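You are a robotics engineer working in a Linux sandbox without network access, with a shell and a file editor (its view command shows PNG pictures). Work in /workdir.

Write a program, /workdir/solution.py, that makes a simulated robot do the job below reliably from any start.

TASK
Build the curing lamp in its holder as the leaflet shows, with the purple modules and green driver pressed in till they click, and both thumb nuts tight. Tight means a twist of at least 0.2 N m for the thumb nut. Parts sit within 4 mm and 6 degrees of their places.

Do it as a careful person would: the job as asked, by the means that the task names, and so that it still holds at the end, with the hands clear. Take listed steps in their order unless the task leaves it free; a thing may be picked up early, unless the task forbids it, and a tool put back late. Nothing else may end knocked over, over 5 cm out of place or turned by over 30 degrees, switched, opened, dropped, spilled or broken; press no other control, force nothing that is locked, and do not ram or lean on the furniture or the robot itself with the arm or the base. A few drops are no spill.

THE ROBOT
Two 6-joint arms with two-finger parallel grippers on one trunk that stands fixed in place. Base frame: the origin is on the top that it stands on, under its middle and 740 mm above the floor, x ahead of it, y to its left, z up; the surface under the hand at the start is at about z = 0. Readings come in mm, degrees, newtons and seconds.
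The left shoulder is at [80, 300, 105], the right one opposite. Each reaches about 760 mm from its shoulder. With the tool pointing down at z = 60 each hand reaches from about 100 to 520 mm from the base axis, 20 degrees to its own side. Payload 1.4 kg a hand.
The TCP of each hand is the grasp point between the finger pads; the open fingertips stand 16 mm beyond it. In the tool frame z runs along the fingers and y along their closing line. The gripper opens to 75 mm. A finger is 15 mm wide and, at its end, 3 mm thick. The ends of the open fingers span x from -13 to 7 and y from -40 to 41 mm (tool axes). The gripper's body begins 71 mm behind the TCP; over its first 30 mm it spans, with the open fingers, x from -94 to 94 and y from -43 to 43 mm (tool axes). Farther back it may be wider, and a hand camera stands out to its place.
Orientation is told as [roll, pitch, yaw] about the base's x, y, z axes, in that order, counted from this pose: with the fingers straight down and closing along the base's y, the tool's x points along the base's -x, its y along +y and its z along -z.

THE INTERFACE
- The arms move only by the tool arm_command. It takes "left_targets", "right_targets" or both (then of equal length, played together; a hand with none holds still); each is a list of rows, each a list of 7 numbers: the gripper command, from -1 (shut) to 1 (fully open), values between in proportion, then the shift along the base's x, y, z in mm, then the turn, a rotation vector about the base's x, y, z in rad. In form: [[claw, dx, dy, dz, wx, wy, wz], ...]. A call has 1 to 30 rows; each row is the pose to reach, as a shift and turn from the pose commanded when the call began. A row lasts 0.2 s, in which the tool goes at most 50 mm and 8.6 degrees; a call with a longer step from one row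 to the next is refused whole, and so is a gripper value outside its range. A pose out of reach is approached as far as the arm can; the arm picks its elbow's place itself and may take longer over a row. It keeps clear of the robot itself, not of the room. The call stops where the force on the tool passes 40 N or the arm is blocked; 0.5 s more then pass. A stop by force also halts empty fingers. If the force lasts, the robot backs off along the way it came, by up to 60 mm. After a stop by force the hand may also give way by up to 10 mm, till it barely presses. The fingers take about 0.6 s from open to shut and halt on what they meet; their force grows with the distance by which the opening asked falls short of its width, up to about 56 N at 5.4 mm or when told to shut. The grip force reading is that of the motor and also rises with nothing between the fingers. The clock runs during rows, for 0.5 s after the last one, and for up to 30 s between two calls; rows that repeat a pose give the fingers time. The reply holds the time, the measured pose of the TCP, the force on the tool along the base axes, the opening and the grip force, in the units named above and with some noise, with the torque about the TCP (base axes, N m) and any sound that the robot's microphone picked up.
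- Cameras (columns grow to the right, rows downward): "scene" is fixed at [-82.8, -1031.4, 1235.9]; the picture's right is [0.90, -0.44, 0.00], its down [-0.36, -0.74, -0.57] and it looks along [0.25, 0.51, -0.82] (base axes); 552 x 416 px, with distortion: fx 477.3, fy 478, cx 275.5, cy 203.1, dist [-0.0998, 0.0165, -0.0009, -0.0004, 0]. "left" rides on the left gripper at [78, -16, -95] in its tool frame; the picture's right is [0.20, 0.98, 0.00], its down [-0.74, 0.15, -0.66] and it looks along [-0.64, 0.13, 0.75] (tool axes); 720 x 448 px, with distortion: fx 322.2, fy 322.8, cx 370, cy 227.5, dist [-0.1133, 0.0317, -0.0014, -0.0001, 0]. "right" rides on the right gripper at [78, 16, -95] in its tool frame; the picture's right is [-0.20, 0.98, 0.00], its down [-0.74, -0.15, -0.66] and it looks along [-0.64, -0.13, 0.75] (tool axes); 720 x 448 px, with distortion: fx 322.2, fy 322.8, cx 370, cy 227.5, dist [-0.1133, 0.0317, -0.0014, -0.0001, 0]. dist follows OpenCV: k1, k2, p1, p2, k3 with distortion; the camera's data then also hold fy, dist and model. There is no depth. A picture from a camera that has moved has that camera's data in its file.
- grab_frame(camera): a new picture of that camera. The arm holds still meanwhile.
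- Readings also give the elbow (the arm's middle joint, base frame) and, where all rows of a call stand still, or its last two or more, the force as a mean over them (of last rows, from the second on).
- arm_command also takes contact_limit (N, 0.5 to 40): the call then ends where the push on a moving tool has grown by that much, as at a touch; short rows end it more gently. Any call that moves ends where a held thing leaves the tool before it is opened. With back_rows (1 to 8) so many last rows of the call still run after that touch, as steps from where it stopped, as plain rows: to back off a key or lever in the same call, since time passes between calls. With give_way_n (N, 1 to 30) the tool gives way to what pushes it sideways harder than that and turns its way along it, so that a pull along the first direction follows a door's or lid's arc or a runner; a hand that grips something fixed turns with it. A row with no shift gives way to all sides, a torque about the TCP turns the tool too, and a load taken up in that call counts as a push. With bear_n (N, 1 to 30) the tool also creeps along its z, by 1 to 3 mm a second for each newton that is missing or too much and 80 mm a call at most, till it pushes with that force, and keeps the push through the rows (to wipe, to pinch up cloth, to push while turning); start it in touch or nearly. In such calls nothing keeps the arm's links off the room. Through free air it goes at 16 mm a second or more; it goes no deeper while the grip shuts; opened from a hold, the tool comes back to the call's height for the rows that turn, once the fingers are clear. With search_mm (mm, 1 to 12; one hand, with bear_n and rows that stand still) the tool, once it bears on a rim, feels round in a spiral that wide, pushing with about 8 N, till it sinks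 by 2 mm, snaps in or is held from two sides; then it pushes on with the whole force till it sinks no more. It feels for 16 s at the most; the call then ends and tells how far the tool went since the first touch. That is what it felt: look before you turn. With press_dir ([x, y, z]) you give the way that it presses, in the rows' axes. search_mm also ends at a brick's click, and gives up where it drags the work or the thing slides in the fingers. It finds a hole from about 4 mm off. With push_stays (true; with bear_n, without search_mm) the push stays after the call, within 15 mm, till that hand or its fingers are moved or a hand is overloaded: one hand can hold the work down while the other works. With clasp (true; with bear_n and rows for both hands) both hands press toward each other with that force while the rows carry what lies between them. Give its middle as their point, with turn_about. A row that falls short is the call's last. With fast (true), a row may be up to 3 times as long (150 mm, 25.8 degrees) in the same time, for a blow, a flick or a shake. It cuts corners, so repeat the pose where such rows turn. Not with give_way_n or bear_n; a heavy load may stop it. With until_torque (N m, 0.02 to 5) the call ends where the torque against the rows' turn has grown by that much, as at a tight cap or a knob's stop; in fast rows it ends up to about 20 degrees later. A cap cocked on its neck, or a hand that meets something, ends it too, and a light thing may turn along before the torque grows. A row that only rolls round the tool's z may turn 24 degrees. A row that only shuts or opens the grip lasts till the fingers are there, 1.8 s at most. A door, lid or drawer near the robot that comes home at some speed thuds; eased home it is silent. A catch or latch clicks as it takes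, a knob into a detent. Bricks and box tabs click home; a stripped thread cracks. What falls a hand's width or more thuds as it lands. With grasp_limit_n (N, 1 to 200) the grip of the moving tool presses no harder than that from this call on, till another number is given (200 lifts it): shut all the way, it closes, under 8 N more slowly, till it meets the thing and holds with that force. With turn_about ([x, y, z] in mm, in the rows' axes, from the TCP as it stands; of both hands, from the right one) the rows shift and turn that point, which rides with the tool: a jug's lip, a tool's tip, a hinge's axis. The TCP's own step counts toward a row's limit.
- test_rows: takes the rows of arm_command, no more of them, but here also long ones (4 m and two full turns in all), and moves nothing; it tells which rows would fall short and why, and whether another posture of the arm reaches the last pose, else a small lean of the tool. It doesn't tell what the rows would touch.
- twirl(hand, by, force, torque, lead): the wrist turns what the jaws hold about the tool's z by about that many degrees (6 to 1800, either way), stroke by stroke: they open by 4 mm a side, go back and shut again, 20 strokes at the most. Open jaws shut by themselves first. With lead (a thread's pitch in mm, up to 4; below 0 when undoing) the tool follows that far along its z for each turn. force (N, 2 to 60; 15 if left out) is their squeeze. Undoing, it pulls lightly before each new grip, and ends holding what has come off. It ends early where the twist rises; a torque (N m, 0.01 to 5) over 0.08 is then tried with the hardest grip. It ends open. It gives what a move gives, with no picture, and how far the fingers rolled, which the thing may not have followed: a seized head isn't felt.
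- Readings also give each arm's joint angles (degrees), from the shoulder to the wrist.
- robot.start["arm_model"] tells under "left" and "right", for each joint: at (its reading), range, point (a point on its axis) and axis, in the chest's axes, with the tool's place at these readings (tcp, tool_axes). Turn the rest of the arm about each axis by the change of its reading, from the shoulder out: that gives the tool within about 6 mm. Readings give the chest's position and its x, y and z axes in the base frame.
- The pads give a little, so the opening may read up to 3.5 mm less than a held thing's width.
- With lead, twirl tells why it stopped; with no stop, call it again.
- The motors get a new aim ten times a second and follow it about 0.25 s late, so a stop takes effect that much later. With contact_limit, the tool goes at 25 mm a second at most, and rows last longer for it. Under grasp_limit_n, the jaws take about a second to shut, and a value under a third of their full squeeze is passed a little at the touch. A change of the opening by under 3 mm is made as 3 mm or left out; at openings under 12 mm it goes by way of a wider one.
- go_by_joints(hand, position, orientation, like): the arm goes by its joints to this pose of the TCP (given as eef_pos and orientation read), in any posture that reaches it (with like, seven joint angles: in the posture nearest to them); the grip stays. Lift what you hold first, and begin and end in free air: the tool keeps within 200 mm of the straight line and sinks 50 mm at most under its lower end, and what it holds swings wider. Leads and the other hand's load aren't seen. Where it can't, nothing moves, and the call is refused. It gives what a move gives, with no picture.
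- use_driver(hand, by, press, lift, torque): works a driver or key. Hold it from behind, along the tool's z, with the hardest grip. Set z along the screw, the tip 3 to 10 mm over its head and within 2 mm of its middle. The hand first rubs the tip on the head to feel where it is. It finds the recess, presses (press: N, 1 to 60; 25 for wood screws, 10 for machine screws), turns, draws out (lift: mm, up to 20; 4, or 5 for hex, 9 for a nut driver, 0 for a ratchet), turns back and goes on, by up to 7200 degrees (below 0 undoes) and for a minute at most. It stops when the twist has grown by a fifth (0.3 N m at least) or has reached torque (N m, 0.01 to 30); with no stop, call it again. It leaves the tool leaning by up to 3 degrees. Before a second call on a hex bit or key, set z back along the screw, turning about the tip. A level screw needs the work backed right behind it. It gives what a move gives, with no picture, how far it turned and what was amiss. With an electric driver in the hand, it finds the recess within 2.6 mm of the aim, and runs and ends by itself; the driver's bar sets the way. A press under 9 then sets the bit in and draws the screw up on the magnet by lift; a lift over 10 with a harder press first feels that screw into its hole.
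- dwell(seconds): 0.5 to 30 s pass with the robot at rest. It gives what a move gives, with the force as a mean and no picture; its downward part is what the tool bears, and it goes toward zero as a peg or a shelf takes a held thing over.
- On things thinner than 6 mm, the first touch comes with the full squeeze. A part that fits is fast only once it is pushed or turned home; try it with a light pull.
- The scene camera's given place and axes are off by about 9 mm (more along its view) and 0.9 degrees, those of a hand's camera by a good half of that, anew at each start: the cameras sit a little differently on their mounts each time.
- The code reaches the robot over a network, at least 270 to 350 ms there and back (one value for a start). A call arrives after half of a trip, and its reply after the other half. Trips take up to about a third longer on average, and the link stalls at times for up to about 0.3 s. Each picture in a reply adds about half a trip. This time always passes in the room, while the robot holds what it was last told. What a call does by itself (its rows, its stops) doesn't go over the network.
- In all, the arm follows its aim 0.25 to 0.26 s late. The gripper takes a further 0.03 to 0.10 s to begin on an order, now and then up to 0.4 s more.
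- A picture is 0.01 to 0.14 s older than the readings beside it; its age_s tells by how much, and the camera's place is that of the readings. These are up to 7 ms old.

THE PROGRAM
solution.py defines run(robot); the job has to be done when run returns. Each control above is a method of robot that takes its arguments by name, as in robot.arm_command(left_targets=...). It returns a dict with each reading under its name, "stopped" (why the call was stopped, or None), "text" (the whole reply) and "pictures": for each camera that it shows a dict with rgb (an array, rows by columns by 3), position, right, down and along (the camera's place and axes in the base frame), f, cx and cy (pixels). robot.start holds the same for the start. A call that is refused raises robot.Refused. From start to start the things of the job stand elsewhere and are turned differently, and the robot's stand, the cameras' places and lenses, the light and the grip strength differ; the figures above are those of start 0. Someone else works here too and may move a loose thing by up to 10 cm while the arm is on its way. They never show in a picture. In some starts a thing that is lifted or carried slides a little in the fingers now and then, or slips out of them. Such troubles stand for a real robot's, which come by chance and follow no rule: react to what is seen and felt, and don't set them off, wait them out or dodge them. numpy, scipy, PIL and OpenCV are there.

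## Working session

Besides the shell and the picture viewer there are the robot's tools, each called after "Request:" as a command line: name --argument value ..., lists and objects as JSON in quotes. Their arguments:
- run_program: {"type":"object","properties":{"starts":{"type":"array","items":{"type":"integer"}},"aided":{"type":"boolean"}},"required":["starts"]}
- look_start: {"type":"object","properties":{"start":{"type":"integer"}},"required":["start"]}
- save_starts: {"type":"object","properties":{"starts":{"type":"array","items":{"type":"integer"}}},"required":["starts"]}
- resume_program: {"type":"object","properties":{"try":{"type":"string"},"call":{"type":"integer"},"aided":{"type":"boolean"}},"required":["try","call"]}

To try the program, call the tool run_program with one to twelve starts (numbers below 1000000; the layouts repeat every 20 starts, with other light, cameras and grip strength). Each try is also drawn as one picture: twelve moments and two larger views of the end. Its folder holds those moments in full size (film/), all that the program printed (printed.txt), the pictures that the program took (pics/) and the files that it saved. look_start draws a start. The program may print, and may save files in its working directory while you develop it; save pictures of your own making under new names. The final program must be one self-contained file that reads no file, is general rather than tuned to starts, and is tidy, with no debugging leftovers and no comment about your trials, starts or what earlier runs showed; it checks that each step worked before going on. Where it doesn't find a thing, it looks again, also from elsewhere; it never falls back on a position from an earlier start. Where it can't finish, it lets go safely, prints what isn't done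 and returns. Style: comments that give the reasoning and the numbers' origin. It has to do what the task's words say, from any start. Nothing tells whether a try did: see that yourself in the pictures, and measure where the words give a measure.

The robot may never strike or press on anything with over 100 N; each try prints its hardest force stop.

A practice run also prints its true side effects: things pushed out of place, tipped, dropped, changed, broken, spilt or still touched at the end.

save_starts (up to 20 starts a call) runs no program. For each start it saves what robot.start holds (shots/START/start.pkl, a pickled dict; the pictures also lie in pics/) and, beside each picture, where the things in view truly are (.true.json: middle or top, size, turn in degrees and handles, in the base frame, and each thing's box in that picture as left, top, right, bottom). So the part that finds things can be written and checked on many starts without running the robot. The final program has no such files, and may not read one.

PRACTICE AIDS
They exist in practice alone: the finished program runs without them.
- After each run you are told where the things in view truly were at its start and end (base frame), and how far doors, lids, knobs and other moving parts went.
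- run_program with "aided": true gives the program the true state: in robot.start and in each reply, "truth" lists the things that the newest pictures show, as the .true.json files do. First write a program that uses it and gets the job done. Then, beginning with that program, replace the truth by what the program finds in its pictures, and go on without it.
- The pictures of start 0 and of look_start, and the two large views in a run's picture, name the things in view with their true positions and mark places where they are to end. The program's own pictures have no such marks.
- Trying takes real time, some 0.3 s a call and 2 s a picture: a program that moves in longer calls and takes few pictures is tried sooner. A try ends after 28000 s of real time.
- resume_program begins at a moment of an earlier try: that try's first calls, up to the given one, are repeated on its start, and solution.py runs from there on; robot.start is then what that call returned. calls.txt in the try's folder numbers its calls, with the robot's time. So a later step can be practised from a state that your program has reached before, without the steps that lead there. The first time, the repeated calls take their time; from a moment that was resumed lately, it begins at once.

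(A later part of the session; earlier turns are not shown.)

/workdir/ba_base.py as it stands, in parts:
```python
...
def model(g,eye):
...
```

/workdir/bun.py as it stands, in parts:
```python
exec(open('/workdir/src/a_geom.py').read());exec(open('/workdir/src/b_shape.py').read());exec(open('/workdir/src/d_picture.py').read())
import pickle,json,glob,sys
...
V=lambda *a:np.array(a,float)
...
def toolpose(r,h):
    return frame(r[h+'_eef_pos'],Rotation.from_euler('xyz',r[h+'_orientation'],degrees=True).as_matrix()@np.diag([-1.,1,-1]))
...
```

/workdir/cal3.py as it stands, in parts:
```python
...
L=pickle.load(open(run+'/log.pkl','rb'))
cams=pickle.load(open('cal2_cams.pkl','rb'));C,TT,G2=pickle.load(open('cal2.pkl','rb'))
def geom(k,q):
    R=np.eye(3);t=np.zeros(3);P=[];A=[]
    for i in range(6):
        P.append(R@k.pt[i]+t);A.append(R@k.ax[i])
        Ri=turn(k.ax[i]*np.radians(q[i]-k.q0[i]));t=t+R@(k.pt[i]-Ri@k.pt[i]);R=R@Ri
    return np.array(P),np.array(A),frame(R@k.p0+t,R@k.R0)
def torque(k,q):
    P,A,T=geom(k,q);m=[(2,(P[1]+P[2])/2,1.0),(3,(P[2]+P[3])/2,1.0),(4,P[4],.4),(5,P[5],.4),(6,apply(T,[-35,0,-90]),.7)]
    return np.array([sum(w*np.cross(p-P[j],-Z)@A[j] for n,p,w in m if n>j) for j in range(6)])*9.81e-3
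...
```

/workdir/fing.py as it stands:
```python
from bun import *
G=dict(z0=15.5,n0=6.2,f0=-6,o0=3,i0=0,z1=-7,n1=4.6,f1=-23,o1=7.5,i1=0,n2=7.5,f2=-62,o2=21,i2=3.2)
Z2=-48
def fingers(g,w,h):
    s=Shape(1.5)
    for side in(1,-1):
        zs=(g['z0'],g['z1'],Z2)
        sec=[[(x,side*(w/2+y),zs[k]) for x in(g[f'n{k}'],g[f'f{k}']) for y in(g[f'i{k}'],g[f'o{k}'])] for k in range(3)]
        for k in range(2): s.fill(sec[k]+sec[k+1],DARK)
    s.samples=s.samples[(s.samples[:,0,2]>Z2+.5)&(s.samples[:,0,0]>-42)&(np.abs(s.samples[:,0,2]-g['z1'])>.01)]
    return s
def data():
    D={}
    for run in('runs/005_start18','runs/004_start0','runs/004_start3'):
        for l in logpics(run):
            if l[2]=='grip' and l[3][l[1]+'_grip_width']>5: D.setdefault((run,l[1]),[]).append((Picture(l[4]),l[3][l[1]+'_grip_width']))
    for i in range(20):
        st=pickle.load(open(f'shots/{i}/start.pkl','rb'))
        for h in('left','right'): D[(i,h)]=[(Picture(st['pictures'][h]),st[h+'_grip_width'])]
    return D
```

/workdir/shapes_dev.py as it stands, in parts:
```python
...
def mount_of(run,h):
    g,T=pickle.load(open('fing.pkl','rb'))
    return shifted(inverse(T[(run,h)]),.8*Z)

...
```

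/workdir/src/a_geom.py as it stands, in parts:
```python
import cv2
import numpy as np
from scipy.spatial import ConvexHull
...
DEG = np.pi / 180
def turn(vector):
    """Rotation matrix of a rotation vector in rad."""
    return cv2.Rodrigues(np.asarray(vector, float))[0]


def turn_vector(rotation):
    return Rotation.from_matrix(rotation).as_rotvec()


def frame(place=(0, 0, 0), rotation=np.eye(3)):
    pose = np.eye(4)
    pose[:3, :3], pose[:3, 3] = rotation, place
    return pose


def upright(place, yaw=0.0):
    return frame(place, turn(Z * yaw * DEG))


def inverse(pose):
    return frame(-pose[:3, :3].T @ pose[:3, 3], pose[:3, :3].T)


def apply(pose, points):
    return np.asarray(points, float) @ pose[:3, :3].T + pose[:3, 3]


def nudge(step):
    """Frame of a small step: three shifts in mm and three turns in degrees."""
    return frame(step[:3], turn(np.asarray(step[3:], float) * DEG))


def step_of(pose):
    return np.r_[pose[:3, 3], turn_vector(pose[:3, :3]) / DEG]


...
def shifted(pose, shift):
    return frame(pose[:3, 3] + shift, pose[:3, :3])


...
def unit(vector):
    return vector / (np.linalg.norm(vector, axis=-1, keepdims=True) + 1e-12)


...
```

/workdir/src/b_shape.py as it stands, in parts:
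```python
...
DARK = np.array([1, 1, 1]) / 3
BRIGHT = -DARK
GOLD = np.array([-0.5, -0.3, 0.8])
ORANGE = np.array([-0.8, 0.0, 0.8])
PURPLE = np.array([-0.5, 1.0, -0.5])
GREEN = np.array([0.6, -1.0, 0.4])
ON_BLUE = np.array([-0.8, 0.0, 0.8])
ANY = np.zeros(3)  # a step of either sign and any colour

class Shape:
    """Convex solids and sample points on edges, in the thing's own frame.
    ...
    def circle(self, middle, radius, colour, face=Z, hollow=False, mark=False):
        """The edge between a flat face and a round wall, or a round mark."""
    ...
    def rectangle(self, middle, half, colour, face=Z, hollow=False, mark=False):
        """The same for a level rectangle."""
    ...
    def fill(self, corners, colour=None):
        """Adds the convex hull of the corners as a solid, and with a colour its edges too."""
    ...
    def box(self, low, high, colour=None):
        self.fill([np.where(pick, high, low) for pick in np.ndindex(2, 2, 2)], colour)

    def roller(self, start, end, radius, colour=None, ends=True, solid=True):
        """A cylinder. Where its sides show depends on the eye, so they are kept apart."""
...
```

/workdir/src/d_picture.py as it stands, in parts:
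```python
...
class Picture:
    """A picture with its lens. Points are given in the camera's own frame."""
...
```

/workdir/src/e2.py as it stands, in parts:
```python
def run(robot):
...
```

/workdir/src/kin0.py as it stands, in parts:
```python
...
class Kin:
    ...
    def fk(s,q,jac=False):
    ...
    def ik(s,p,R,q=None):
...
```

```bash
cd /workdir && cat > cal4.py <<'E'
exec(open('cal3.py').read().split("for h in('left'")[0])
for h in('left','right'):
    k=Kin(L[0][1]['arm_model'][h],V(0,0,105));mt=mount_of(run,h)
    idx=[i for i,c in enumerate(cams) if c[0]==h]
    Q=np.array([k.ik(toolpose(cams[i][2],h)[:3,3],toolpose(cams[i][2],h)[:3,:3],np.array(cams[i][2][h+'_joint angles'])[k.idx])[0] for i in idx])
    TQ=np.array([torque(k,q) for q in Q]);good=[n for n,i in enumerate(idx) if cams[i][4]>.78]
    dirs=np.sign(np.diff(np.r_[[k.q0],Q],axis=0)*(np.abs(np.diff(np.r_[[k.q0],Q],axis=0))>1))
    Qm=Q.mean(0)
    def err(T,n):
        e=frame([0,0,150]);a=T@e;b=cams[idx[n]][3]@e
        return np.r_[a[:3,3]-b[:3,3],turn_vector(a[:3,:3]@b[:3,:3].T)/DEG]*[1,1,1,3,3,3]
    r=[];J={}
    for n in good:
        T=geom(k,Q[n])[2]@mt;r0=err(T,n);r.append(r0)
        Jq=np.array([(err(geom(k,Q[n]+.01*e)[2]@mt,n)-r0)/.01 for e in np.eye(6)]).T
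        Jm=np.array([(err(T@nudge(.01*e),n)-r0)/.01 for e in np.eye(6)]).T
        Bs=frame(k.pt[0]);Jb=np.array([(err(Bs@nudge(.01*e)@inverse(Bs)@T,n)-r0)/.01 for e in np.eye(6)]).T
        P,A,Tt=geom(k,Q[n])
        Jl=np.array([np.r_[v,0,0,0] for v in(unit(P[2]-P[1]),unit(P[3]-P[2]),unit(P[4]-P[3]),A[1])]).T
        Ja=[]
        for j in range(1,6):
            for u in (np.cross(A[j],A[j-1]) if j in(1,4,5) else unit(P[j]-P[j-1]),)+((np.cross(A[j],unit(P[j]-P[j-1])),) if j in(2,3) else ()):
                Bs=frame(P[j]);Ja.append((err(Bs@frame((0,0,0),turn(unit(u)*.01*DEG))@inverse(Bs)@T,n)-r0)/.01)
        for name,M in dict(off=Jq,mount=Jm,base=Jb,gain=Jq*(Q[n]-Qm)/100,sag=(Jq*(TQ[n]-TQ.mean(0)))[:,1:4],lash=Jq*dirs[n],link=Jl,axes=np.array(Ja).T).items(): J.setdefault(name,[]).append(M)
    r=np.concatenate(r);J={a:np.concatenate(v) for a,v in J.items()}
    print(h)
    for use in(['off'],['off','lash'],['off','lash','base'],['off','lash','gain'],['off','lash','sag'],['off','lash','link'],['off','lash','axes'],['off','lash','mount'],['off','lash','base','sag'],['off','lash','gain','sag'],['off','lash','gain','base'],list(J)):
        A=np.concatenate([J[a] for a in use],1);x=-np.linalg.solve(A.T@A+.03*np.eye(A.shape[1]),A.T@r);e=(r+A@x).reshape(-1,6)/[1,1,1,3,3,3]
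        o=0;s=''
        for a in use: s+=f' {a}{x[o:o+J[a].shape[1]]}';o+=J[a].shape[1]
        print(np.sqrt((e**2).mean(0)),s)
E
python cal4.py
```

```text
left
[0.76 1.35 0.68 0.46 0.22 0.17]  off[ 0.35  0.28 -0.38  0.57  0.51 -0.19]
[0.63 1.17 0.68 0.45 0.2  0.08]  off[ 0.33  0.28 -0.39  0.57  0.51 -0.21] lash[-0.15  0.    0.   -0.04 -0.15 -0.06]
[0.31 0.44 0.23 0.07 0.09 0.08]  off[ 0.13  0.94 -0.06  0.79  0.6  -0.33] lash[-0.13 -0.02 -0.01 -0.06 -0.1  -0.05] base[ 3.61 -0.42 -1.5   0.13 -1.26 -0.09]
[0.38 0.68 0.65 0.45 0.21 0.15]  off[ 0.38  0.3  -0.39  0.57  0.53 -0.17] lash[-0.12  0.02  0.   -0.04 -0.18 -0.06] gain[-0.74 -0.42 -0.11 -0.14  1.12  0.08]
[0.62 1.13 0.62 0.44 0.21 0.08]  off[ 0.32  0.28 -0.39  0.57  0.5  -0.22] lash[-0.15  0.02  0.01 -0.01 -0.15 -0.06] sag[-0.01  0.24  0.31]
[0.48 0.85 0.67 0.45 0.21 0.09]  off[-0.55  0.27 -0.09  0.32  0.53 -1.1 ] lash[-0.16 -0.   -0.01 -0.05 -0.14 -0.06] link[ 0.02  1.   -1.5  -4.93]
[0.38 0.72 0.69 0.34 0.14 0.1 ]  off[ 0.28  0.12 -0.2   0.13  0.9   0.94] lash[-0.15  0.01 -0.01 -0.03 -0.24 -0.07] axes[-0.12  0.11 -0.1  -0.21  1.52  0.15  0.41]
[0.62 1.11 0.67 0.43 0.22 0.08]  off[ 0.24  0.17 -0.2   0.33  0.42 -0.12] lash[-0.15  0.   -0.   -0.05 -0.11 -0.06] mount[-0.04  0.61 -0.41  0.23 -0.04  0.21]
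[0.16 0.43 0.14 0.07 0.06 0.08]  off[ 0.11  0.88  0.03  0.73  0.63 -0.33] lash[-0.13 -0.03 -0.   -0.03 -0.1  -0.05] base[ 3.72 -0.53 -1.25  0.09 -1.25 -0.1 ] sag[ 0.04 -0.02  0.53]
[0.3  0.68 0.61 0.43 0.21 0.15]  off[ 0.37  0.29 -0.4   0.58  0.53 -0.18] lash[-0.12  0.02 -0.   -0.02 -0.18 -0.06] gain[-0.73 -3.19  0.2   0.52  1.17  0.08] sag[0.24 0.07 0.42]
[0.23 0.42 0.16 0.06 0.08 0.08]  off[ 0.13  0.89 -0.33  1.11  0.6  -0.3 ] lash[-0.13 -0.04 -0.01 -0.04 -0.07 -0.04] gain[-0.07  0.62  0.06 -0.7  -0.99 -0.05] base[ 3.68 -0.26 -2.95  0.13 -1.28 -0.12]
[0.16 0.36 0.13 0.05 0.05 0.07]  off[ 0.14  0.84  0.32  0.39  0.84 -0.28] mount[ 0.11  1.02 -0.9  -0.   -0.04 -0.06] base[ 3.16  0.05 -0.88  0.11 -1.24 -0.14] gain[-0.07  0.27  0.05 -0.14 -1.57 -0.03] sag[0.03 0.02 0.41] lash[-0.14 -0.03  0.   -0.01 -0.07 -0.04] link[-0.47  0.4   0.15 -0.5 ] axes[ 0.05  0.02 -0.13  0.03  0.13  0.09  0.08]
right
[1.07 1.67 0.98 0.21 0.12 0.16]  off[ 0.49  1.07 -1.23  1.22  0.67 -2.01]
[0.97 1.3  0.96 0.2  0.14 0.08]  off[ 0.5   1.08 -1.24  1.23  0.67 -2.01] lash[-0.17 -0.03  0.01 -0.02 -0.3  -0.02]
[0.29 0.36 0.26 0.1  0.12 0.07]  off[ 0.03  0.55 -0.31  1.34  0.39 -2.44] lash[-0.13 -0.04  0.   -0.03 -0.04 -0.03] base[ 4.83  2.71 -0.92 -0.22 -0.5   0.03]
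[0.56 0.73 0.71 0.19 0.19 0.19]  off[ 0.5   1.14 -1.27  1.24  0.69 -1.99] lash[-0.13 -0.01  0.02 -0.03 -0.15 -0.03] gain[-1.33 -1.   -0.16 -0.16 -3.13  0.16]
[1.01 1.29 0.68 0.19 0.19 0.08]  off[ 0.5   1.14 -1.25  1.25  0.67 -2.01] lash[-0.17 -0.01  0.01 -0.03 -0.31 -0.02] sag[-0.07  0.42  0.1 ]
[0.94 1.18 0.76 0.17 0.15 0.08]  off[-0.09  0.6  -0.98  1.51  0.7  -2.61] lash[-0.17 -0.03  0.   -0.04 -0.3  -0.02] link[0.73 1.29 2.12 3.39]
[0.73 1.08 0.68 0.15 0.15 0.09]  off[ 0.05  0.38 -0.42 -0.74  1.03 -1.94] lash[-0.17 -0.01  0.01 -0.03 -0.28 -0.02] axes[ 0.09  0.44  0.16 -0.14 -1.11  1.    1.93]
[0.93 1.31 0.93 0.2  0.16 0.08]  off[ 0.51  1.03 -1.07  1.03  0.65 -1.76] lash[-0.17 -0.03  0.01 -0.03 -0.29 -0.02] mount[-0.63  0.64 -0.41  0.12  0.13 -0.2 ]
[0.22 0.35 0.24 0.1  0.1  0.07]  off[ 0.03  0.48 -0.06  1.2   0.45 -2.45] lash[-0.13 -0.04 -0.   -0.02 -0.03 -0.03] base[ 5.06  2.99 -0.23 -0.17 -0.49  0.03] sag[0.02 0.39 0.54]
[0.56 0.73 0.64 0.18 0.19 0.19]  off[ 0.5   1.16 -1.26  1.26  0.69 -1.99] lash[-0.13 -0.01  0.01 -0.03 -0.15 -0.03] gain[-1.32 -7.9  -0.02 -0.18 -3.18  0.16] sag[0.52 0.1  0.31]
[0.27 0.35 0.25 0.1  0.1  0.06]  off[ 0.04  0.5  -0.2   1.26  0.4  -2.43] lash[-0.12 -0.04  0.   -0.03 -0.02 -0.03] gain[-0.11  0.17 -0.14 -0.04 -1.   -0.01] base[ 4.94  2.68 -0.62 -0.21 -0.49  0.04]
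[0.15 0.23 0.23 0.09 0.1  0.06]  off[-0.03  0.4  -0.16  1.52 -0.09 -1.29] mount[-0.44  0.46  0.19 -0.02  0.12 -0.15] base[ 5.07  2.74 -1.04 -0.23 -0.47 -0.03] gain[-0.15 -1.26 -0.05 -0.25 -0.57  0.03] sag[0.12 0.08 0.36] lash[-0.13 -0.05 -0.01 -0.02 -0.03 -0.03] link[-0.41  0.61 -0.55  0.32] axes[-0.28  0.08 -0.04 -0.22 -0.3  -0.66 -0.18]
```

```bash
cd /workdir && cat > lag1.py <<'E'
from shapes_dev import *
from kin0 import Kin
for run in('runs/005_start18','runs/004_start0','runs/004_start3'):
  L=pickle.load(open(run+'/log.pkl','rb'))
  if run.endswith('18'):
    m=[l for l in L if l[0]=='move'][5];print(m[5]['text']);print({k:v for k,v in m[5].items() if k not in('text','truth')});p=[l for l in L if l[0]=='pic'][5][4];print({k:v for k,v in p.items() if k!='rgb'})
  for h in('left','right'):
    k=Kin(L[0][1]['arm_model'][h],V(0,0,105));A=[];Tq=[];Dq=[];qp=k.q0
    for l in L:
        if l[0]!='move' or l[1]!=h: continue
        r=l[5]
        if 'out of reach' in r['text'] or r['stopped']: break
        T=toolpose(r,h);q0=np.array(r[h+'_joint angles'])[k.idx]
        q=k.ik(T[:3,3],T[:3,:3],q0)[0];qc=k.ik(l[4][0],l[4][1],q0)[0]
        J=k.fk(q,True)[2];F=r.get(h+'_mean force',r[h+'_contact_force'])
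        A.append(qc-q);Tq.append(J.T@np.r_[np.array(F)/1000,r[h+'_moment']]);Dq.append(q-qp);qp=q
    if len(A)<10: continue
    A=np.array(A);Tq=np.array(Tq);Dq=np.array(Dq);print(run,h,len(A))
    for j in range(6):
        c=np.polyfit(Tq[:,j],A[:,j],1);s=np.abs(Dq[:,j])>1.5;c2=np.polyfit(np.sign(Dq[s,j]),A[s,j],1) if s.sum()>3 else V(0,0)
        print(j,'lag sd %.2f'%A[:,j].std(),'vs torque',c,'res %.3f'%np.std(A[:,j]-np.polyval(c,Tq[:,j])),' vs dir',c2,'res %.3f'%np.std(A[s,j]-np.polyval(c2,np.sign(Dq[s,j]))))
E
python lag1.py 2>&1 | grep -v Warn
```

```text
  ret = _var(a, axis=axis, dtype=dtype, out=out, ddof=ddof,
  arrmean = um.true_divide(arrmean, div, out=arrmean,
  ret = ret.dtype.type(ret / rcount)
clock: 14.6
left_eef_pos: [398.8, 417.7, 151.7]
left_orientation: [0.2, -10.0, 0.0]
left_contact_force: [0.4, 0.8, 0.2]
left_mean force: [0.16, -0.73, 0.51]
left_moment: [0.0, 0.01, 0.03]
left_grip_width: 30.0
left_grip_force: 0.1
left_joint angles: [-18.3, 20.3, 0.0, 73.5, 76.6, 87.1, -18.1]
left_elbow: [166.0, 335.0, 353.1]
right_eef_pos: [397.3, -296.5, 120.7]
right_orientation: [0.2, 1.6, -0.2]
right_contact_force: [0.6, -1.2, 0.2]
right_mean force: [0.09, 0.27, 0.12]
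right_moment: [-0.01, 0.0, 0.01]
right_grip_width: 75.0
right_grip_force: 0.2
right_joint angles: [0.4, 26.2, 0.0, 73.6, 81.9, 89.8, 0.6]
right_elbow: [196.1, -298.9, 341.9]
left joints allow a turn about the tool's z of: [100.0, -140.0]
chest position: [-0.1, -0.1, 105.0]
chest axes: [[1.0, 0.0, 0.0], [0.0, 1.0, 0.0], [0.0, 0.0, 1.0]]
{'stopped': None, 'clock': 14.6, 'left_eef_pos': [398.8, 417.7, 151.7], 'left_orientation': [0.2, -10.0, 0.0], 'left_contact_force': [0.4, 0.8, 0.2], 'left_mean force': [0.16, -0.73, 0.51], 'left_moment': [0.0, 0.01, 0.03], 'left_grip_width': 30.0, 'left_grip_force': 0.1, 'left_joint angles': [-18.3, 20.3, 0.0, 73.5, 76.6, 87.1, -18.1], 'left_elbow': [166.0, 335.0, 353.1], 'right_eef_pos': [397.3, -296.5, 120.7], 'right_orientation': [0.2, 1.6, -0.2], 'right_contact_force': [0.6, -1.2, 0.2], 'right_mean force': [0.09, 0.27, 0.12], 'right_moment': [-0.01, 0.0, 0.01], 'right_grip_width': 75.0, 'right_grip_force': 0.2, 'right_joint angles': [0.4, 26.2, 0.0, 73.6, 81.9, 89.8, 0.6], 'right_elbow': [196.1, -298.9, 341.9], "left joints allow a turn about the tool's z of": [100.0, -140.0], 'chest position': [-0.1, -0.1, 105.0], 'chest axes': [[1.0, 0.0, 0.0], [0.0, 1.0, 0.0], [0.0, 0.0, 1.0]], 'pictures': {}}
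{'position': array([305.5, 401.8, 231.1]), 'right': array([-0.2 ,  0.98, -0.03]), 'down': array([0.61, 0.15, 0.78]), 'along': array([ 0.76,  0.14, -0.63]), 'f': 322.2, 'cx': 370.0, 'cy': 227.5, 'fy': 322.8, 'dist': array([-0.11,  0.03, -0.  , -0.  ,  0.  ]), 'model': 'radial', 'age_s': 0.018}
runs/005_start18 left 42
0 lag sd 0.30 vs torque [-1.17 -0.03] res 0.217  vs dir [0.23 0.01] res 0.169
1 lag sd 0.52 vs torque [ 1.31 -0.07] res 0.331  vs dir [ 0.48 -0.05] res 0.237
2 lag sd 0.45 vs torque [-0.38 -0.02] res 0.260  vs dir [ 0.44 -0.07] res 0.227
3 lag sd 0.29 vs torque [0.13 0.01] res 0.277  vs dir [0.28 0.03] res 0.185
4 lag sd 0.31 vs torque [0.83 0.05] res 0.300  vs dir [ 0.41 -0.06] res 0.178
5 lag sd 0.41 vs torque [-1.32 -0.08] res 0.403  vs dir [ 0.4 -0. ] res 0.191
runs/005_start18 right 50
0 lag sd 0.21 vs torque [-0.76  0.01] res 0.181  vs dir [0.17 0.02] res 0.148
1 lag sd 0.50 vs torque [ 1.05 -0.03] res 0.352  vs dir [0.43 0.05] res 0.306
2 lag sd 0.72 vs torque [-0.29  0.  ] res 0.655  vs dir [ 0.38 -0.22] res 0.435
3 lag sd 0.44 vs torque [ 0.01 -0.02] res 0.441  vs dir [0.15 0.09] res 0.346
4 lag sd 0.19 vs torque [0.81 0.  ] res 0.180  vs dir [0.29 0.  ] res 0.147
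5 lag sd 0.33 vs torque [0.62 0.02] res 0.322  vs dir [0.32 0.04] res 0.144
runs/004_start0 right 190
0 lag sd 0.17 vs torque [-1.01  0.06] res 0.126  vs dir [ 0.18 -0.03] res 0.137
1 lag sd 0.32 vs torque [1.02 0.03] res 0.242  vs dir [ 0.4  -0.08] res 0.226
2 lag sd 0.35 vs torque [-0.39 -0.07] res 0.216  vs dir [0.44 0.05] res 0.307
3 lag sd 0.22 vs torque [0.22 0.  ] res 0.195  vs dir [ 0.33 -0.04] res 0.362
4 lag sd 0.14 vs torque [0.59 0.04] res 0.137  vs dir [0. 0.] res nan
5 lag sd 0.25 vs torque [-2.86  0.08] res 0.215  vs dir [ 0.22 -0.01] res 0.186
runs/004_start3 right 190
0 lag sd 0.21 vs torque [-1.24 -0.  ] res 0.140  vs dir [0.3  0.03] res 0.086
1 lag sd 0.37 vs torque [ 1.24 -0.11] res 0.281  vs dir [ 0.45 -0.06] res 0.258
2 lag sd 0.40 vs torque [-0.48  0.03] res 0.213  vs dir [ 0.47 -0.06] res 0.297
3 lag sd 0.22 vs torque [ 0.21 -0.06] res 0.197  vs dir [0.29 0.07] res 0.211
4 lag sd 0.20 vs torque [0.73 0.09] res 0.189  vs dir [0. 0.] res nan
5 lag sd 0.31 vs torque [-3.43  0.04] res 0.258  vs dir [ 0.34 -0.01] res 0.209
```

```bash
cd /workdir && cat > src/c_parts.py <<'E'
# ---------------------------------------------------------------------------
# The lamp, its parts and the hand. Sizes are measured from the hand cameras'
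# pictures. A part's origin is the middle of its foot, with y along its length.
# ---------------------------------------------------------------------------

DECK = 45.7                     # top of the finned base above the table
TRAY_FLOOR = 4.0
MIDDLE = 25.0                   # middle socket, from the middle of the base
SOCKETS = (MIDDLE - 40, MIDDLE, MIDDLE + 40)
STUDS = (MIDDLE - 78, MIDDLE + 78)
STUD_TOP = 113.0
DRIVER_SOCKET = -100.0


def at(x, y, z):
    return np.array([x, y, z], float)


def lamp_shape():
    shape = Shape(3, one_colour=False)
    shape.box((-27.3, -124, 5), (27.3, 124, DECK - 0.1))
    shape.box((-44.5, -159.5, 0.3), (44.5, 159.5, 5))
    for y in SOCKETS:
        middle = at(0, y, DECK)
        for radius, hollow in ((7.83, False), (4.76, True)):
            shape.circle(middle + 0.2 * Z, radius, GOLD, hollow=hollow, mark=True)
        for radius, hollow in ((15.96, False), (12.75, True)):
            shape.circle(middle, radius, DARK, -Z, hollow)
            shape.circle(middle + 3.5 * Z, radius, DARK, Z, hollow)
    middle = at(0, DRIVER_SOCKET, DECK)
    for half, hollow in (((25.67, 16.5), False), ((22.85, 14.03), True)):
        shape.rectangle(middle, np.array(half), DARK, -Z, hollow)
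        shape.rectangle(middle + 4.6 * Z, np.array(half), DARK, Z, hollow)
    for x in (-10.5, 10.5):
        shape.rectangle(middle + at(x, 0, 0.2), np.array([2.42, 6.9]), GOLD, mark=True)
    for y in STUDS:
        shape.roller((0, y, DECK), (0, y, STUD_TOP), 2.95, ANY, ends=False)
    shape.spacing = 6
    shape.rectangle(5.4 * Z, np.array([45.0, 159.85]), ON_BLUE)
    shape.rectangle(0 * Z, np.array([45.0, 159.85]), ON_BLUE, -Z)
    return shape


def module_shape():
    shape = Shape(2)
    shape.roller(0.8 * Z, 13.1 * Z, 11.81, PURPLE)  # the outline lies on the chamfers
    shape.circle(13.9 * Z, 8.53, BRIGHT, mark=True)
    return shape


def reflector_shape():
    shape = Shape(2)
    shape.roller(0 * Z, 27.8 * Z, 16.5, ANY, ends=False)
    shape.circle(-0.4 * Z, 16.5, ANY, -Z)
    for radius in (16.5, 14.9):
        shape.circle(27.85 * Z, radius, ANY, mark=True)
    return shape


def nut_shape():
    shape = Shape(2)
    shape.roller(0 * Z, 6.2 * Z, 7.0)
    shape.roller(6.2 * Z, 15.45 * Z, 13.0, GOLD)
    shape.circle(15.5 * Z, 3.4, DARK, mark=True)
    return shape


def driver_shape():
    shape = Shape(2.5)
    shape.box((-21.6, -12.6, 0.7), (21.6, 12.6, 35.65), GREEN)  # the outline lies on the rounded edges
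    for slot in range(-3, 4):
        shape.rectangle(at(5 * slot, 0, 36.2), np.array([1.0, 9.0]), DARK, mark=True)
    return shape


def housing_shape():
    shape = Shape(3)
    for side in (-1, 1):
        shape.box((-24.95, side * 68.2, 0), (24.95, side * 91.9, 56), DARK)
        shape.box((-24.95, side * 61.15, 0), (24.95, side * 68.2, 37.25), DARK)
        shape.box((side * 20, -61.15, 0), (side * 24.95, 61.15, 35.3), DARK)
        for cheek in (-1, 1):
            shape.box((cheek * 10.8, side * 61.15, 37.25), (cheek * 24.95, side * 68.2, 56), DARK)
        shape.circle(at(0, side * 78, 56), 3.96, DARK, mark=True)
    return shape


def hood_shape():
    shape = Shape(3)
    for side in (-1, 1):
        shape.box((-24.9, side * 58, 19.45), (24.9, side * 91.9, 23.85), ORANGE)
        shape.box((side * 12, -58, 19.45), (side * 24.9, 58, 23.85), ORANGE)
        shape.box((side * 20.8, -59.2, 0), (side * 25, 59.2, 19.45), ORANGE)
        shape.circle(at(0, side * 78, 23.85), 3.86, DARK, mark=True)
    return shape


def lens_shape():
    shape = Shape(3)
    shape.roller((0, -66.7, 10), (0, 66.7, 10), 9.86, PALE)
    return shape


def finger_shape(opening):
    """Both fingers in the tool's frame: wedges whose side toward the camera is upright."""
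    shape = Shape(1.5)
    # Cross sections: z, the two ends in x, and the two faces in y beyond half the opening.
    sections = ((15.95, (6.2, -5.7), (-0.1, 2.8)), (-10.7, (6.2, -29.1), (0.7, 7.55)),
                (-48.0, (6.2, -62.3), (3.25, 23.1)))
    for side in (-1, 1):
        corners = [[(x, side * (opening / 2 + y), z) for x in xs for y in ys] for z, xs, ys in sections]
        shape.fill(corners[0] + corners[1], DARK)
        shape.fill(corners[1] + corners[2], DARK)
    x, _, z = shape.samples[:, 0].T
    shape.samples = shape.samples[(z > -47) & (x > -42) & (np.abs(z + 10.7) > 0.01)]  # the rest is hidden
    return shape


@lru_cache(maxsize=None)
def hand_shape(opening):
    """The fingers with their slides, the gripper's body and the wrist."""
    shape = finger_shape(opening)
    for side in (-1, 1):
        shape.box((-72, side * opening / 2, -47), (8, side * (opening / 2 + 27), -62))
    shape.box((-94, -66, -60), (10, 66, -110))
    shape.box((-94, -50, -110), (10, 50, -270))
    return shape


def camera_shape():
    shape = Shape()
    shape.fill([(x, y, z) for x, z in ((10, -110), (62, -105), (95, -79), (110, -98), (77, -135), (10, -150))
                for y in (-42, 42)])
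    return shape


E
python - <<'E'
s=open('/workdir/src/a_geom.py').read()
s=s.replace("import cv2\n","from functools import lru_cache\n\nimport cv2\n",1)
open('/workdir/src/a_geom.py','w').write(s)
s=open('/workdir/src/b_shape.py').read()
s=s.replace("ANY = np","PALE = np.array([0.0, -0.2, -0.8])\nANY = np",1)
open('/workdir/src/b_shape.py','w').write(s)
E
cat > src/e_arm.py <<'E'
# ---------------------------------------------------------------------------
# The arms
# ---------------------------------------------------------------------------

DOWN = np.diag([-1.0, 1.0, -1.0])  # tool axes with the fingers straight down


class Linkage:
    """An arm's kinematics in closed form: a swivel, three parallel joints and two that cross."""

    STRAIGHT = np.array([0, 0, 90, 90, 90, 0.0])  # upper arm upright, forearm level, tool down
    AXES = (Z, Y, Y, Y, -X, -Z)

    def __init__(self, model, chest):
        real = [i for i, axis in enumerate(model['axis']) if np.any(axis)]
        now, self.limits, points, axes = (np.array(model[key], float)[real] for key in ('at', 'range', 'point', 'axis'))
        pose, places = frame(chest), []
        for angle, point, axis in zip(self.STRAIGHT - now, points, axes):
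            places.append(apply(pose, point))
            pose = pose @ frame(point, turn(unit(axis) * angle * DEG)) @ frame(-point)
        self.foot = places[0]
        wrist = at(places[5][0], self.foot[1], places[4][2])
        self.links = np.diff([0 * Z] + places[:4] + [wrist, wrist], axis=0)
        self.links[1:, 1] = 0
        self.tool = frame(apply(pose, model['tcp']) - wrist, DOWN)

    def frames(self, joints, base=np.eye(4)):
        """The frames of the six joints and, last, of the tool."""
        chain = [base]
        for link, axis, angle in zip(self.links, self.AXES, joints - self.STRAIGHT):
            chain.append(chain[-1] @ frame(link, turn(axis * angle * DEG)))
        return chain[1:] + [chain[-1] @ self.tool]

    def pose(self, joints):
        return self.frames(joints)[-1]

    def solve(self, pose):
        """Joint angles for a tool pose; NaN where the arm is too short."""
        wrist = pose @ inverse(self.tool)
        x, y, z = wrist[:3, 3] - self.foot
        swivel = np.arctan2(y, x)
        rest = turn(-swivel * Z) @ wrist[:3, :3]
        pitch = np.arctan2(rest[0, 2], rest[2, 2])
        # In the arm's plane a point is x - iz, so that a joint multiplies by exp(i angle).
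        shoulder, upper, fore, last = self.links[1:5, 0] - 1j * self.links[1:5, 2]
        span = np.hypot(x, y) - 1j * z - shoulder - last * np.exp(1j * pitch)
        cosine = (abs(span) ** 2 - abs(upper) ** 2 - abs(fore) ** 2) / (2 * abs(upper * fore))
        if abs(cosine) > 1:
            return np.full(6, np.nan)
        elbow = np.arccos(cosine) - np.angle(fore / upper)
        lift = np.angle(span / (upper + fore * np.exp(1j * elbow)))
        return self.STRAIGHT + np.array([swivel, lift, elbow, pitch - lift - elbow, np.arcsin(np.clip(rest[1, 2], -1, 1)),
                                         -np.arctan2(rest[1, 0], rest[1, 1])]) / DEG

    def room(self, joints):
        """Degrees to the nearest joint limit."""
        return np.nan_to_num(np.minimum(joints - self.limits[:, 0], self.limits[:, 1] - joints), nan=-99).min()


E
cat > t_link.py <<'E'
for f in 'a_geom b_shape c_parts d_picture e_arm'.split(): exec(open(f'/workdir/src/{f}.py').read())
import pickle,time
np.set_printoptions(precision=2,suppress=True,linewidth=200)
L=pickle.load(open('runs/005_start18/log.pkl','rb'))
for h in('left','right'):
    k=Linkage(L[0][1]['arm_model'][h],np.array(L[0][1]['chest position']));print(k.links,k.tool)
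    E=[];E2=[]
    for l in L:
        if l[0]=='move':
            r=l[5];T=frame(r[h+'_eef_pos'],Rotation.from_euler('xyz',r[h+'_orientation'],degrees=True).as_matrix()@DOWN)
            q=k.solve(T);E.append(q-np.array(r[h+'_joint angles'])[[0,1,3,4,5,6]]);E2.append(np.abs(k.pose(q)-T).max())
    print(np.mean(E,0),np.std(E,0),max(E2))
t=time.time();[k.solve(T) for i in range(1000)];print(time.time()-t);t=time.time();[k.pose(q) for i in range(1000)];print(time.time()-t)
for i in range(20):
    st=pickle.load(open(f'shots/{i}/start.pkl','rb'));k=Linkage(st['arm_model']['right'],np.array(st['chest position']));print(st['chest position'],k.links.ravel()[[0,1,2,3,5,6,8,9,11,12,14]],k.tool[:3,3],st['right_eef_pos'])
E
python t_link.py; cat runs/005_start18/calls.txt | head -5; ls runs/005_start18/film
```

```text
[[ 59.9  299.9   64.1 ]
 [ 20.     0.    40.9 ]
 [ -0.07   0.   264.06]
 [245.02   0.    59.95]
 [ -0.     0.   -73.96]
 [  0.     0.     0.  ]] [[  -1.      0.      0.    -43.95]
 [   0.      1.      0.     -0.01]
 [   0.      0.     -1.   -166.3 ]
 [   0.      0.      0.      1.  ]]
[ 8.2   0.03 -0.   -0.02  1.32 11.38] [28.84  0.04  0.05  0.04  4.09 46.26] 1.7763568394002505e-13
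[[  59.9  -300.1    64.1 ]
 [  20.      0.     40.9 ]
 [  -0.01    0.    264.09]
 [ 244.98    0.     59.98]
 [  -0.05    0.    -73.99]
 [   0.      0.      0.  ]] [[  -1.      0.      0.    -43.94]
 [   0.      1.      0.      0.02]
 [   0.      0.     -1.   -166.37]
 [   0.      0.      0.      1.  ]]
[ 0.01  0.02 -0.07  0.   -0.01  0.01] [0.03 0.04 0.04 0.04 0.03 0.04] 1.9895196601282805e-13
0.054059743881225586
0.13550567626953125
[0.1, 0.0, 105.0] [  60.1  -300.     64.1    20.     40.9    -0.02  264.    244.99   60.02    0.06  -73.96] [ -43.97    0.03 -166.32] [397.9, -296.5, 120.6]
[-0.1, -0.0, 104.9] [  59.9  -300.     64.     20.     40.9    -0.06  264.    245.08   60.03   -0.05  -73.93] [ -43.95   -0.07 -166.4 ] [397.4, -295.9, 120.5]
[-0.1, -0.0, 104.9] [  59.9  -300.     64.     20.     40.9    -0.    264.04  244.99   59.96   -0.02  -73.99] [ -43.92    0.07 -166.32] [398.1, -296.0, 120.5]
[0.1, -0.1, 104.9] [  60.1  -300.1    64.     20.     40.9     0.02  264.04  244.99   59.96    0.    -73.94] [ -44.06    0.03 -166.3 ] [397.2, -296.1, 120.6]
[-0.1, -0.0, 105.0] [  59.9  -300.     64.1    20.     40.9     0.    264.09  244.92   59.93    0.02  -74.01] [ -43.99   -0.02 -166.27] [397.7, -295.8, 126.8]
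[-0.1, -0.1, 104.9] [  59.9  -300.1    64.     20.     40.9    -0.02  264.04  245.     59.98   -0.01  -73.98] [ -44.     -0.06 -166.31] [397.4, -296.0, 120.7]
[0.0, 0.1, 104.9] [  60.   -299.9    64.     20.     40.9    -0.01  264.    245.04   60.06   -0.04  -73.97] [ -44.04   -0.04 -166.31] [399.0, -296.4, 127.0]
[0.1, 0.1, 105.1] [  60.1  -299.9    64.2    20.     40.9    -0.02  264.09  245.     59.98    0.02  -74.04] [ -44.      0.05 -166.27] [397.8, -295.6, 120.7]
[0.0, 0.0, 105.0] [  60.   -300.     64.1    20.     40.9    -0.02  264.04  245.     59.97    0.01  -73.98] [ -43.98    0.05 -166.25] [398.4, -296.3, 120.6]
[-0.0, -0.0, 105.0] [  60.   -300.     64.1    20.     40.9     0.02  263.99  245.     59.97   -0.02  -73.98] [ -43.99    0.02 -166.31] [397.5, -296.1, 120.5]
[-0.1, -0.1, 105.1] [  59.9  -300.1    64.2    20.     40.9     0.03  264.    245.     59.99   -0.    -73.98] [ -44.03    0.01 -166.28] [398.0, -295.9, 120.7]
[-0.0, -0.0, 105.0] [  60.   -300.     64.1    20.     40.9     0.02  264.04  244.99   60.01    0.01  -74.01] [ -44.05   -0.02 -166.3 ] [398.3, -296.4, 120.4]
[0.0, 0.1, 104.8] [  60.   -299.9    63.9    20.     40.9    -0.05  264.04  245.01   59.94   -0.02  -73.92] [ -43.97    0.04 -166.39] [397.3, -296.1, 125.6]
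[0.1, -0.0, 105.1] [  60.1  -300.     64.2    20.     40.9     0.03  264.    244.96   60.     -0.01  -74.01] [ -44.01   -0.03 -166.23] [397.3, -296.0, 120.2]
[-0.1, 0.2, 104.9] [  59.9  -299.8    64.     20.     40.9    -0.05  264.04  245.     59.97    0.06  -73.96] [ -44.07   -0.02 -166.33] [397.4, -295.9, 120.7]
[-0.0, 0.1, 104.9] [  60.   -299.9    64.     20.     40.9     0.    264.09  245.     59.91   -0.08  -74.01] [ -43.93   -0.03 -166.22] [397.2, -295.9, 125.9]
[0.0, 0.1, 105.0] [  60.   -299.9    64.1    20.     40.9    -0.01  264.04  244.98   60.      0.02  -73.97] [ -44.01   -0.05 -166.3 ] [397.5, -295.7, 120.5]
[0.1, 0.1, 104.9] [  60.1  -299.9    64.     20.     40.9     0.02  263.99  245.     60.05   -0.02  -74.05] [ -43.98    0.01 -166.28] [397.4, -296.1, 121.0]
[-0.1, -0.1, 105.0] [  59.9  -300.1    64.1    20.     40.9    -0.01  264.09  244.98   59.98   -0.05  -73.99] [ -43.94    0.02 -166.37] [397.3, -296.6, 120.7]
[-0.0, -0.1, 105.2] [  60.   -300.1    64.3    20.     40.9    -0.02  264.    245.     59.99    0.01  -74.04] [ -44.     -0.04 -166.27] [397.7, -296.1, 120.6]
1 1.5 s arm_command
2 3.2 s arm_command
3 3.5 s grab_frame
4 6.3 s arm_command
5 6.6 s grab_frame
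00_0s.png
01_17s.png
02_33s.png
03_50s.png
04_70s.png
05_87s.png
06_109s.png
07_134s.png
08_160s.png
09_192s.png
10_228s.png
11_259s.png
```

```bash
cd /workdir && cat >> t_link.py <<'E'
h='left';k=Linkage(L[0][1]['arm_model'][h],np.array(L[0][1]['chest position']))
for i,l in enumerate(L):
    if l[0]=='move':
        r=l[5];T=frame(r[h+'_eef_pos'],Rotation.from_euler('xyz',r[h+'_orientation'],degrees=True).as_matrix()@DOWN)
        q=k.solve(T);q0=np.array(r[h+'_joint angles'])[[0,1,3,4,5,6]]
        if np.abs(q-q0).max()>1: print(i,l[1],q,q0,r[h+'_eef_pos'])
E
python t_link.py | tail -n +43 | head
```

```text
2 left [ 6.14  3.84 92.92 82.97 90.23  5.84] [-6.1  3.9 92.9 83.  89.8 -5.8] [303.5, 329.9, 158.7]
4 left [18.08 20.32 73.56 76.73 92.49 17.63] [-18.   20.3  73.5  76.8  87.5 -17.6] [398.4, 416.8, 151.6]
6 left [18.25 20.29 73.57 76.7  92.69 18.09] [-18.2  20.3  73.5  76.7  87.3 -18.1] [398.3, 417.6, 151.7]
8 left [18.28 20.29 73.58 76.64 92.82 18.12] [-18.2  20.3  73.5  76.7  87.2 -18.1] [398.6, 417.5, 151.7]
10 left [18.36 20.28 73.58 76.58 92.94 18.09] [-18.3  20.3  73.5  76.6  87.1 -18.1] [398.8, 417.7, 151.7]
12 left [18.27 20.41 73.43 76.66 92.82 18.11] [-18.3  20.3  73.5  76.6  87.2 -18.1] [399.1, 417.6, 151.6]
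14 left [18.3  20.42 73.41 76.67 92.81 18.04] [-18.3  20.3  73.5  76.6  87.2 -18.1] [399.1, 417.8, 151.6]
16 left [13.03 11.48 88.94 79.72 90.58 13.24] [-13.1  11.4  89.   79.7  89.4 -13.3] [331.7, 371.4, 138.2]
17 left [10.32 23.63 81.3  74.98 90.63 10.62] [-10.3  23.7  81.3  75.   89.4 -10.6] [388.5, 366.1, 101.3]
19 left [ 17.43  23.8   82.16  74.53  90.09 -21.97] [-17.4  23.8  82.1  74.6  89.9  22. ] [385.2, 384.5, 97.0]
```

```bash
cd /workdir && cat > src/e_arm2.py <<'E'
class Arm:
    """An arm's readings and its moves. Poses are true ones, as far as it is calibrated."""

    # Play between motor and link in degrees, each way. Gravity takes it up in the level joints.
    PLAY = np.array([0.13, 0, 0, 0, 0.07, 0.04])
    # Degrees by which friction makes each joint trail its command.
    LAG = np.array([0.22, 0.44, 0.44, 0.3, 0.32, 0.32])
    ROW_MM, ROW_DEG = 40, 7  # inside the limits of a row, 50 mm and 8.6 degrees

    def __init__(self, link, side):
        self.link, self.side = link, side
        start = link.reply
        self.linkage = Linkage(start['arm_model'][side], np.array(start['chest position']))
        self.joints = self.aim = self.linkage.solve(self.told())
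        self.errors = np.zeros(18)  # of the arm's foot (6), the joints (6) and the camera's mount (6)
        self.slack = np.zeros(6)    # joint errors of the moment, from the latest picture
        self.seat = inverse(self.told()) @ Picture(start['pictures'][side]).told
        self.opening = self['grip_width']
        self.load = None

    def __getitem__(self, reading):
        return self.link.reply[f'{self.side}_{reading}']

    def told(self):
        return frame(self['eef_pos'], Rotation.from_euler('xyz', self['orientation'], degrees=True).as_matrix() @ DOWN)

    def read(self):
        motors = self.linkage.solve(self.told())
        self.joints = np.clip(self.joints, motors - self.PLAY, motors + self.PLAY)

    def base(self):
        return frame(self.linkage.foot) @ nudge(self.errors[:6]) @ frame(-self.linkage.foot)

    def mount(self):
        """The camera in the tool's frame."""
        return self.seat @ nudge(self.errors[12:])

    def frames(self, joints, slack):
        return self.linkage.frames(joints + self.errors[6:12] + slack, self.base())

    def pose(self, joints=None):
        return self.frames(self.joints if joints is None else joints, self.slack)[-1]

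    def solve(self, pose):
        return self.linkage.solve(inverse(self.base()) @ pose) - self.errors[6:12] - self.slack

    def reaches(self, pose, room=2.0):
        return self.linkage.room(self.solve(pose)) > room

    def send(self, postures, **options):
        """Plays one row for each posture. Returns whether all of them were played out."""
        for first in range(0, len(postures), 30):
            begin = self.linkage.pose(self.aim)
            rows = [[self.opening / 37.5 - 1, *(pose[:3, 3] - begin[:3, 3]), *turn_vector(pose[:3, :3] @ begin[:3, :3].T)]
                    for pose in map(self.linkage.pose, postures[first:first + 30])]
            reply = self.link.call('arm_command', **{f'{self.side}_targets': np.round(rows, 5).tolist()}, **options)
            if reply['stopped'] or 'out of reach' in reply['text']:
                self.aim = self.joints
                return False
            self.aim = postures[first:first + 30][-1]
        return True

    def follow(self, path, pace=1.0, rest=1, **options):
        """Goes along closely spaced postures, easing in and out."""
        path = np.vstack([self.aim, path])
        poses = [self.linkage.pose(joints) for joints in path]
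        steps = np.array([step_of(inverse(a) @ b) for a, b in zip(poses, poses[1:])])
        rows = np.maximum(np.linalg.norm(steps[:, :3], axis=1) / self.ROW_MM,
                          np.linalg.norm(steps[:, 3:], axis=1) / self.ROW_DEG) / pace
        marks = np.r_[0, np.cumsum(rows + 1e-9)]
        count = int(marks[-1]) + 2
        speed = np.minimum(1, (np.minimum(np.arange(count), np.arange(count)[::-1]) + 1) / 2)
        spots = np.cumsum(speed) / speed.sum() * marks[-1]
        postures = np.array([np.interp(spots, marks, column) for column in path.T]).T
        return self.send(np.vstack([postures] + [postures[-1]] * rest), **options)


class Link:
    """The robot, with its latest reply."""

    def __init__(self, robot):
        self.robot, self.reply = robot, robot.start
        self.arms = [Arm(self, side) for side in ('right', 'left')]

    def call(self, control, **arguments):
        self.reply = getattr(self.robot, control)(**arguments)
        for arm in self.arms:
            arm.read()
        return self.reply


def hand_at(place, yaw=0.0, lean=0.0):
    """Tool pose: the camera's side faces away from the yaw, and the fingertips lean toward it."""
    return frame(place, turn(Z * yaw * DEG) @ turn(-Y * lean * DEG) @ DOWN)


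E
cat > src/x1.py <<'E'
import pickle
np.set_printoptions(precision=2,suppress=True,linewidth=200)
def run(robot):
    link=Link(robot);log=[('start',dict(robot.start))]
    def jgo(a,q):
        a.follow(np.linspace(a.aim,q,30)[1:],rest=2)
    def look(a,tag):
        r=robot.grab_frame(camera=a.side);log.append(('pic',a.side,tag,dict(link.reply),r['pictures'][a.side],r.get('truth'),a.joints.copy()))
    for a in link.arms:
        sg=1 if a.side=='left' else -1
        for az in (0,50,-45,0):
            u=np.array([np.cos(az*sg*DEG),np.sin(az*sg*DEG),0])
            jgo(a,a.solve(hand_at(a.linkage.foot*[1,1,0]+230*u+200*Z,az*sg,10)))
            if az or not len([l for l in log[1:] if l[1]==a.side]): look(a,'survey')
    pickle.dump(log,open('log.pkl','wb'))
    if robot.start['right_eef_pos'][2]>124:
        a=link.arms[0];rng=np.random.default_rng(0);a.PLAY=np.zeros(6)
        home=hand_at((310,-275,140),20,0);jgo(a,a.solve(home))
        for strat in 'ABCD':
            res=[]
            for trial in range(8):
                T=shifted(home,rng.uniform(-3,3,3))@nudge(np.r_[0,0,0,rng.uniform(-.5,.5,3)]);want=a.solve(T);errs=[]
                bias=np.zeros(6)
                for it in range(5):
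                    miss=want-a.joints
                    if strat=='A':
                        aim=np.where(np.abs(miss)>.08,want+a.LAG*np.sign(miss),a.aim);a.send(np.array([aim]*3))
                    elif strat=='B':
                        lag=a.aim-a.joints
                        aim=np.where(np.abs(miss)>.08,np.where(lag*np.sign(miss)>.5*a.LAG,a.aim+miss,want+.7*a.LAG*np.sign(miss)),a.aim)
                        a.send(np.array([a.aim+(aim-a.aim)*k for k in(.5,1,1,1)]))
                    else:
                        amp=np.linspace(1,0,11)*(-1)**np.arange(11)*(2.5 if strat=='C' else 1.5)
                        if it: bias+=.5*miss
                        a.send(want+bias+amp[:,None]*a.LAG*[1,1,-1,1,1,1])
                    errs.append(np.r_[a.pose()[:3,3]-T[:3,3],a.joints-want])
                res.append(errs)
            print(strat);print(np.sqrt((np.array(res)**2).mean(0)))
E
cat > mk.sh <<'E'
#!/bin/bash
cd /workdir/src; cat "$@" > ../solution.py; cd ..; python -m py_compile solution.py
E
chmod +x mk.sh; ./mk.sh a_geom.py b_shape.py c_parts.py d_picture.py e_arm.py e_arm2.py x1.py
```

```text
(no output)
```

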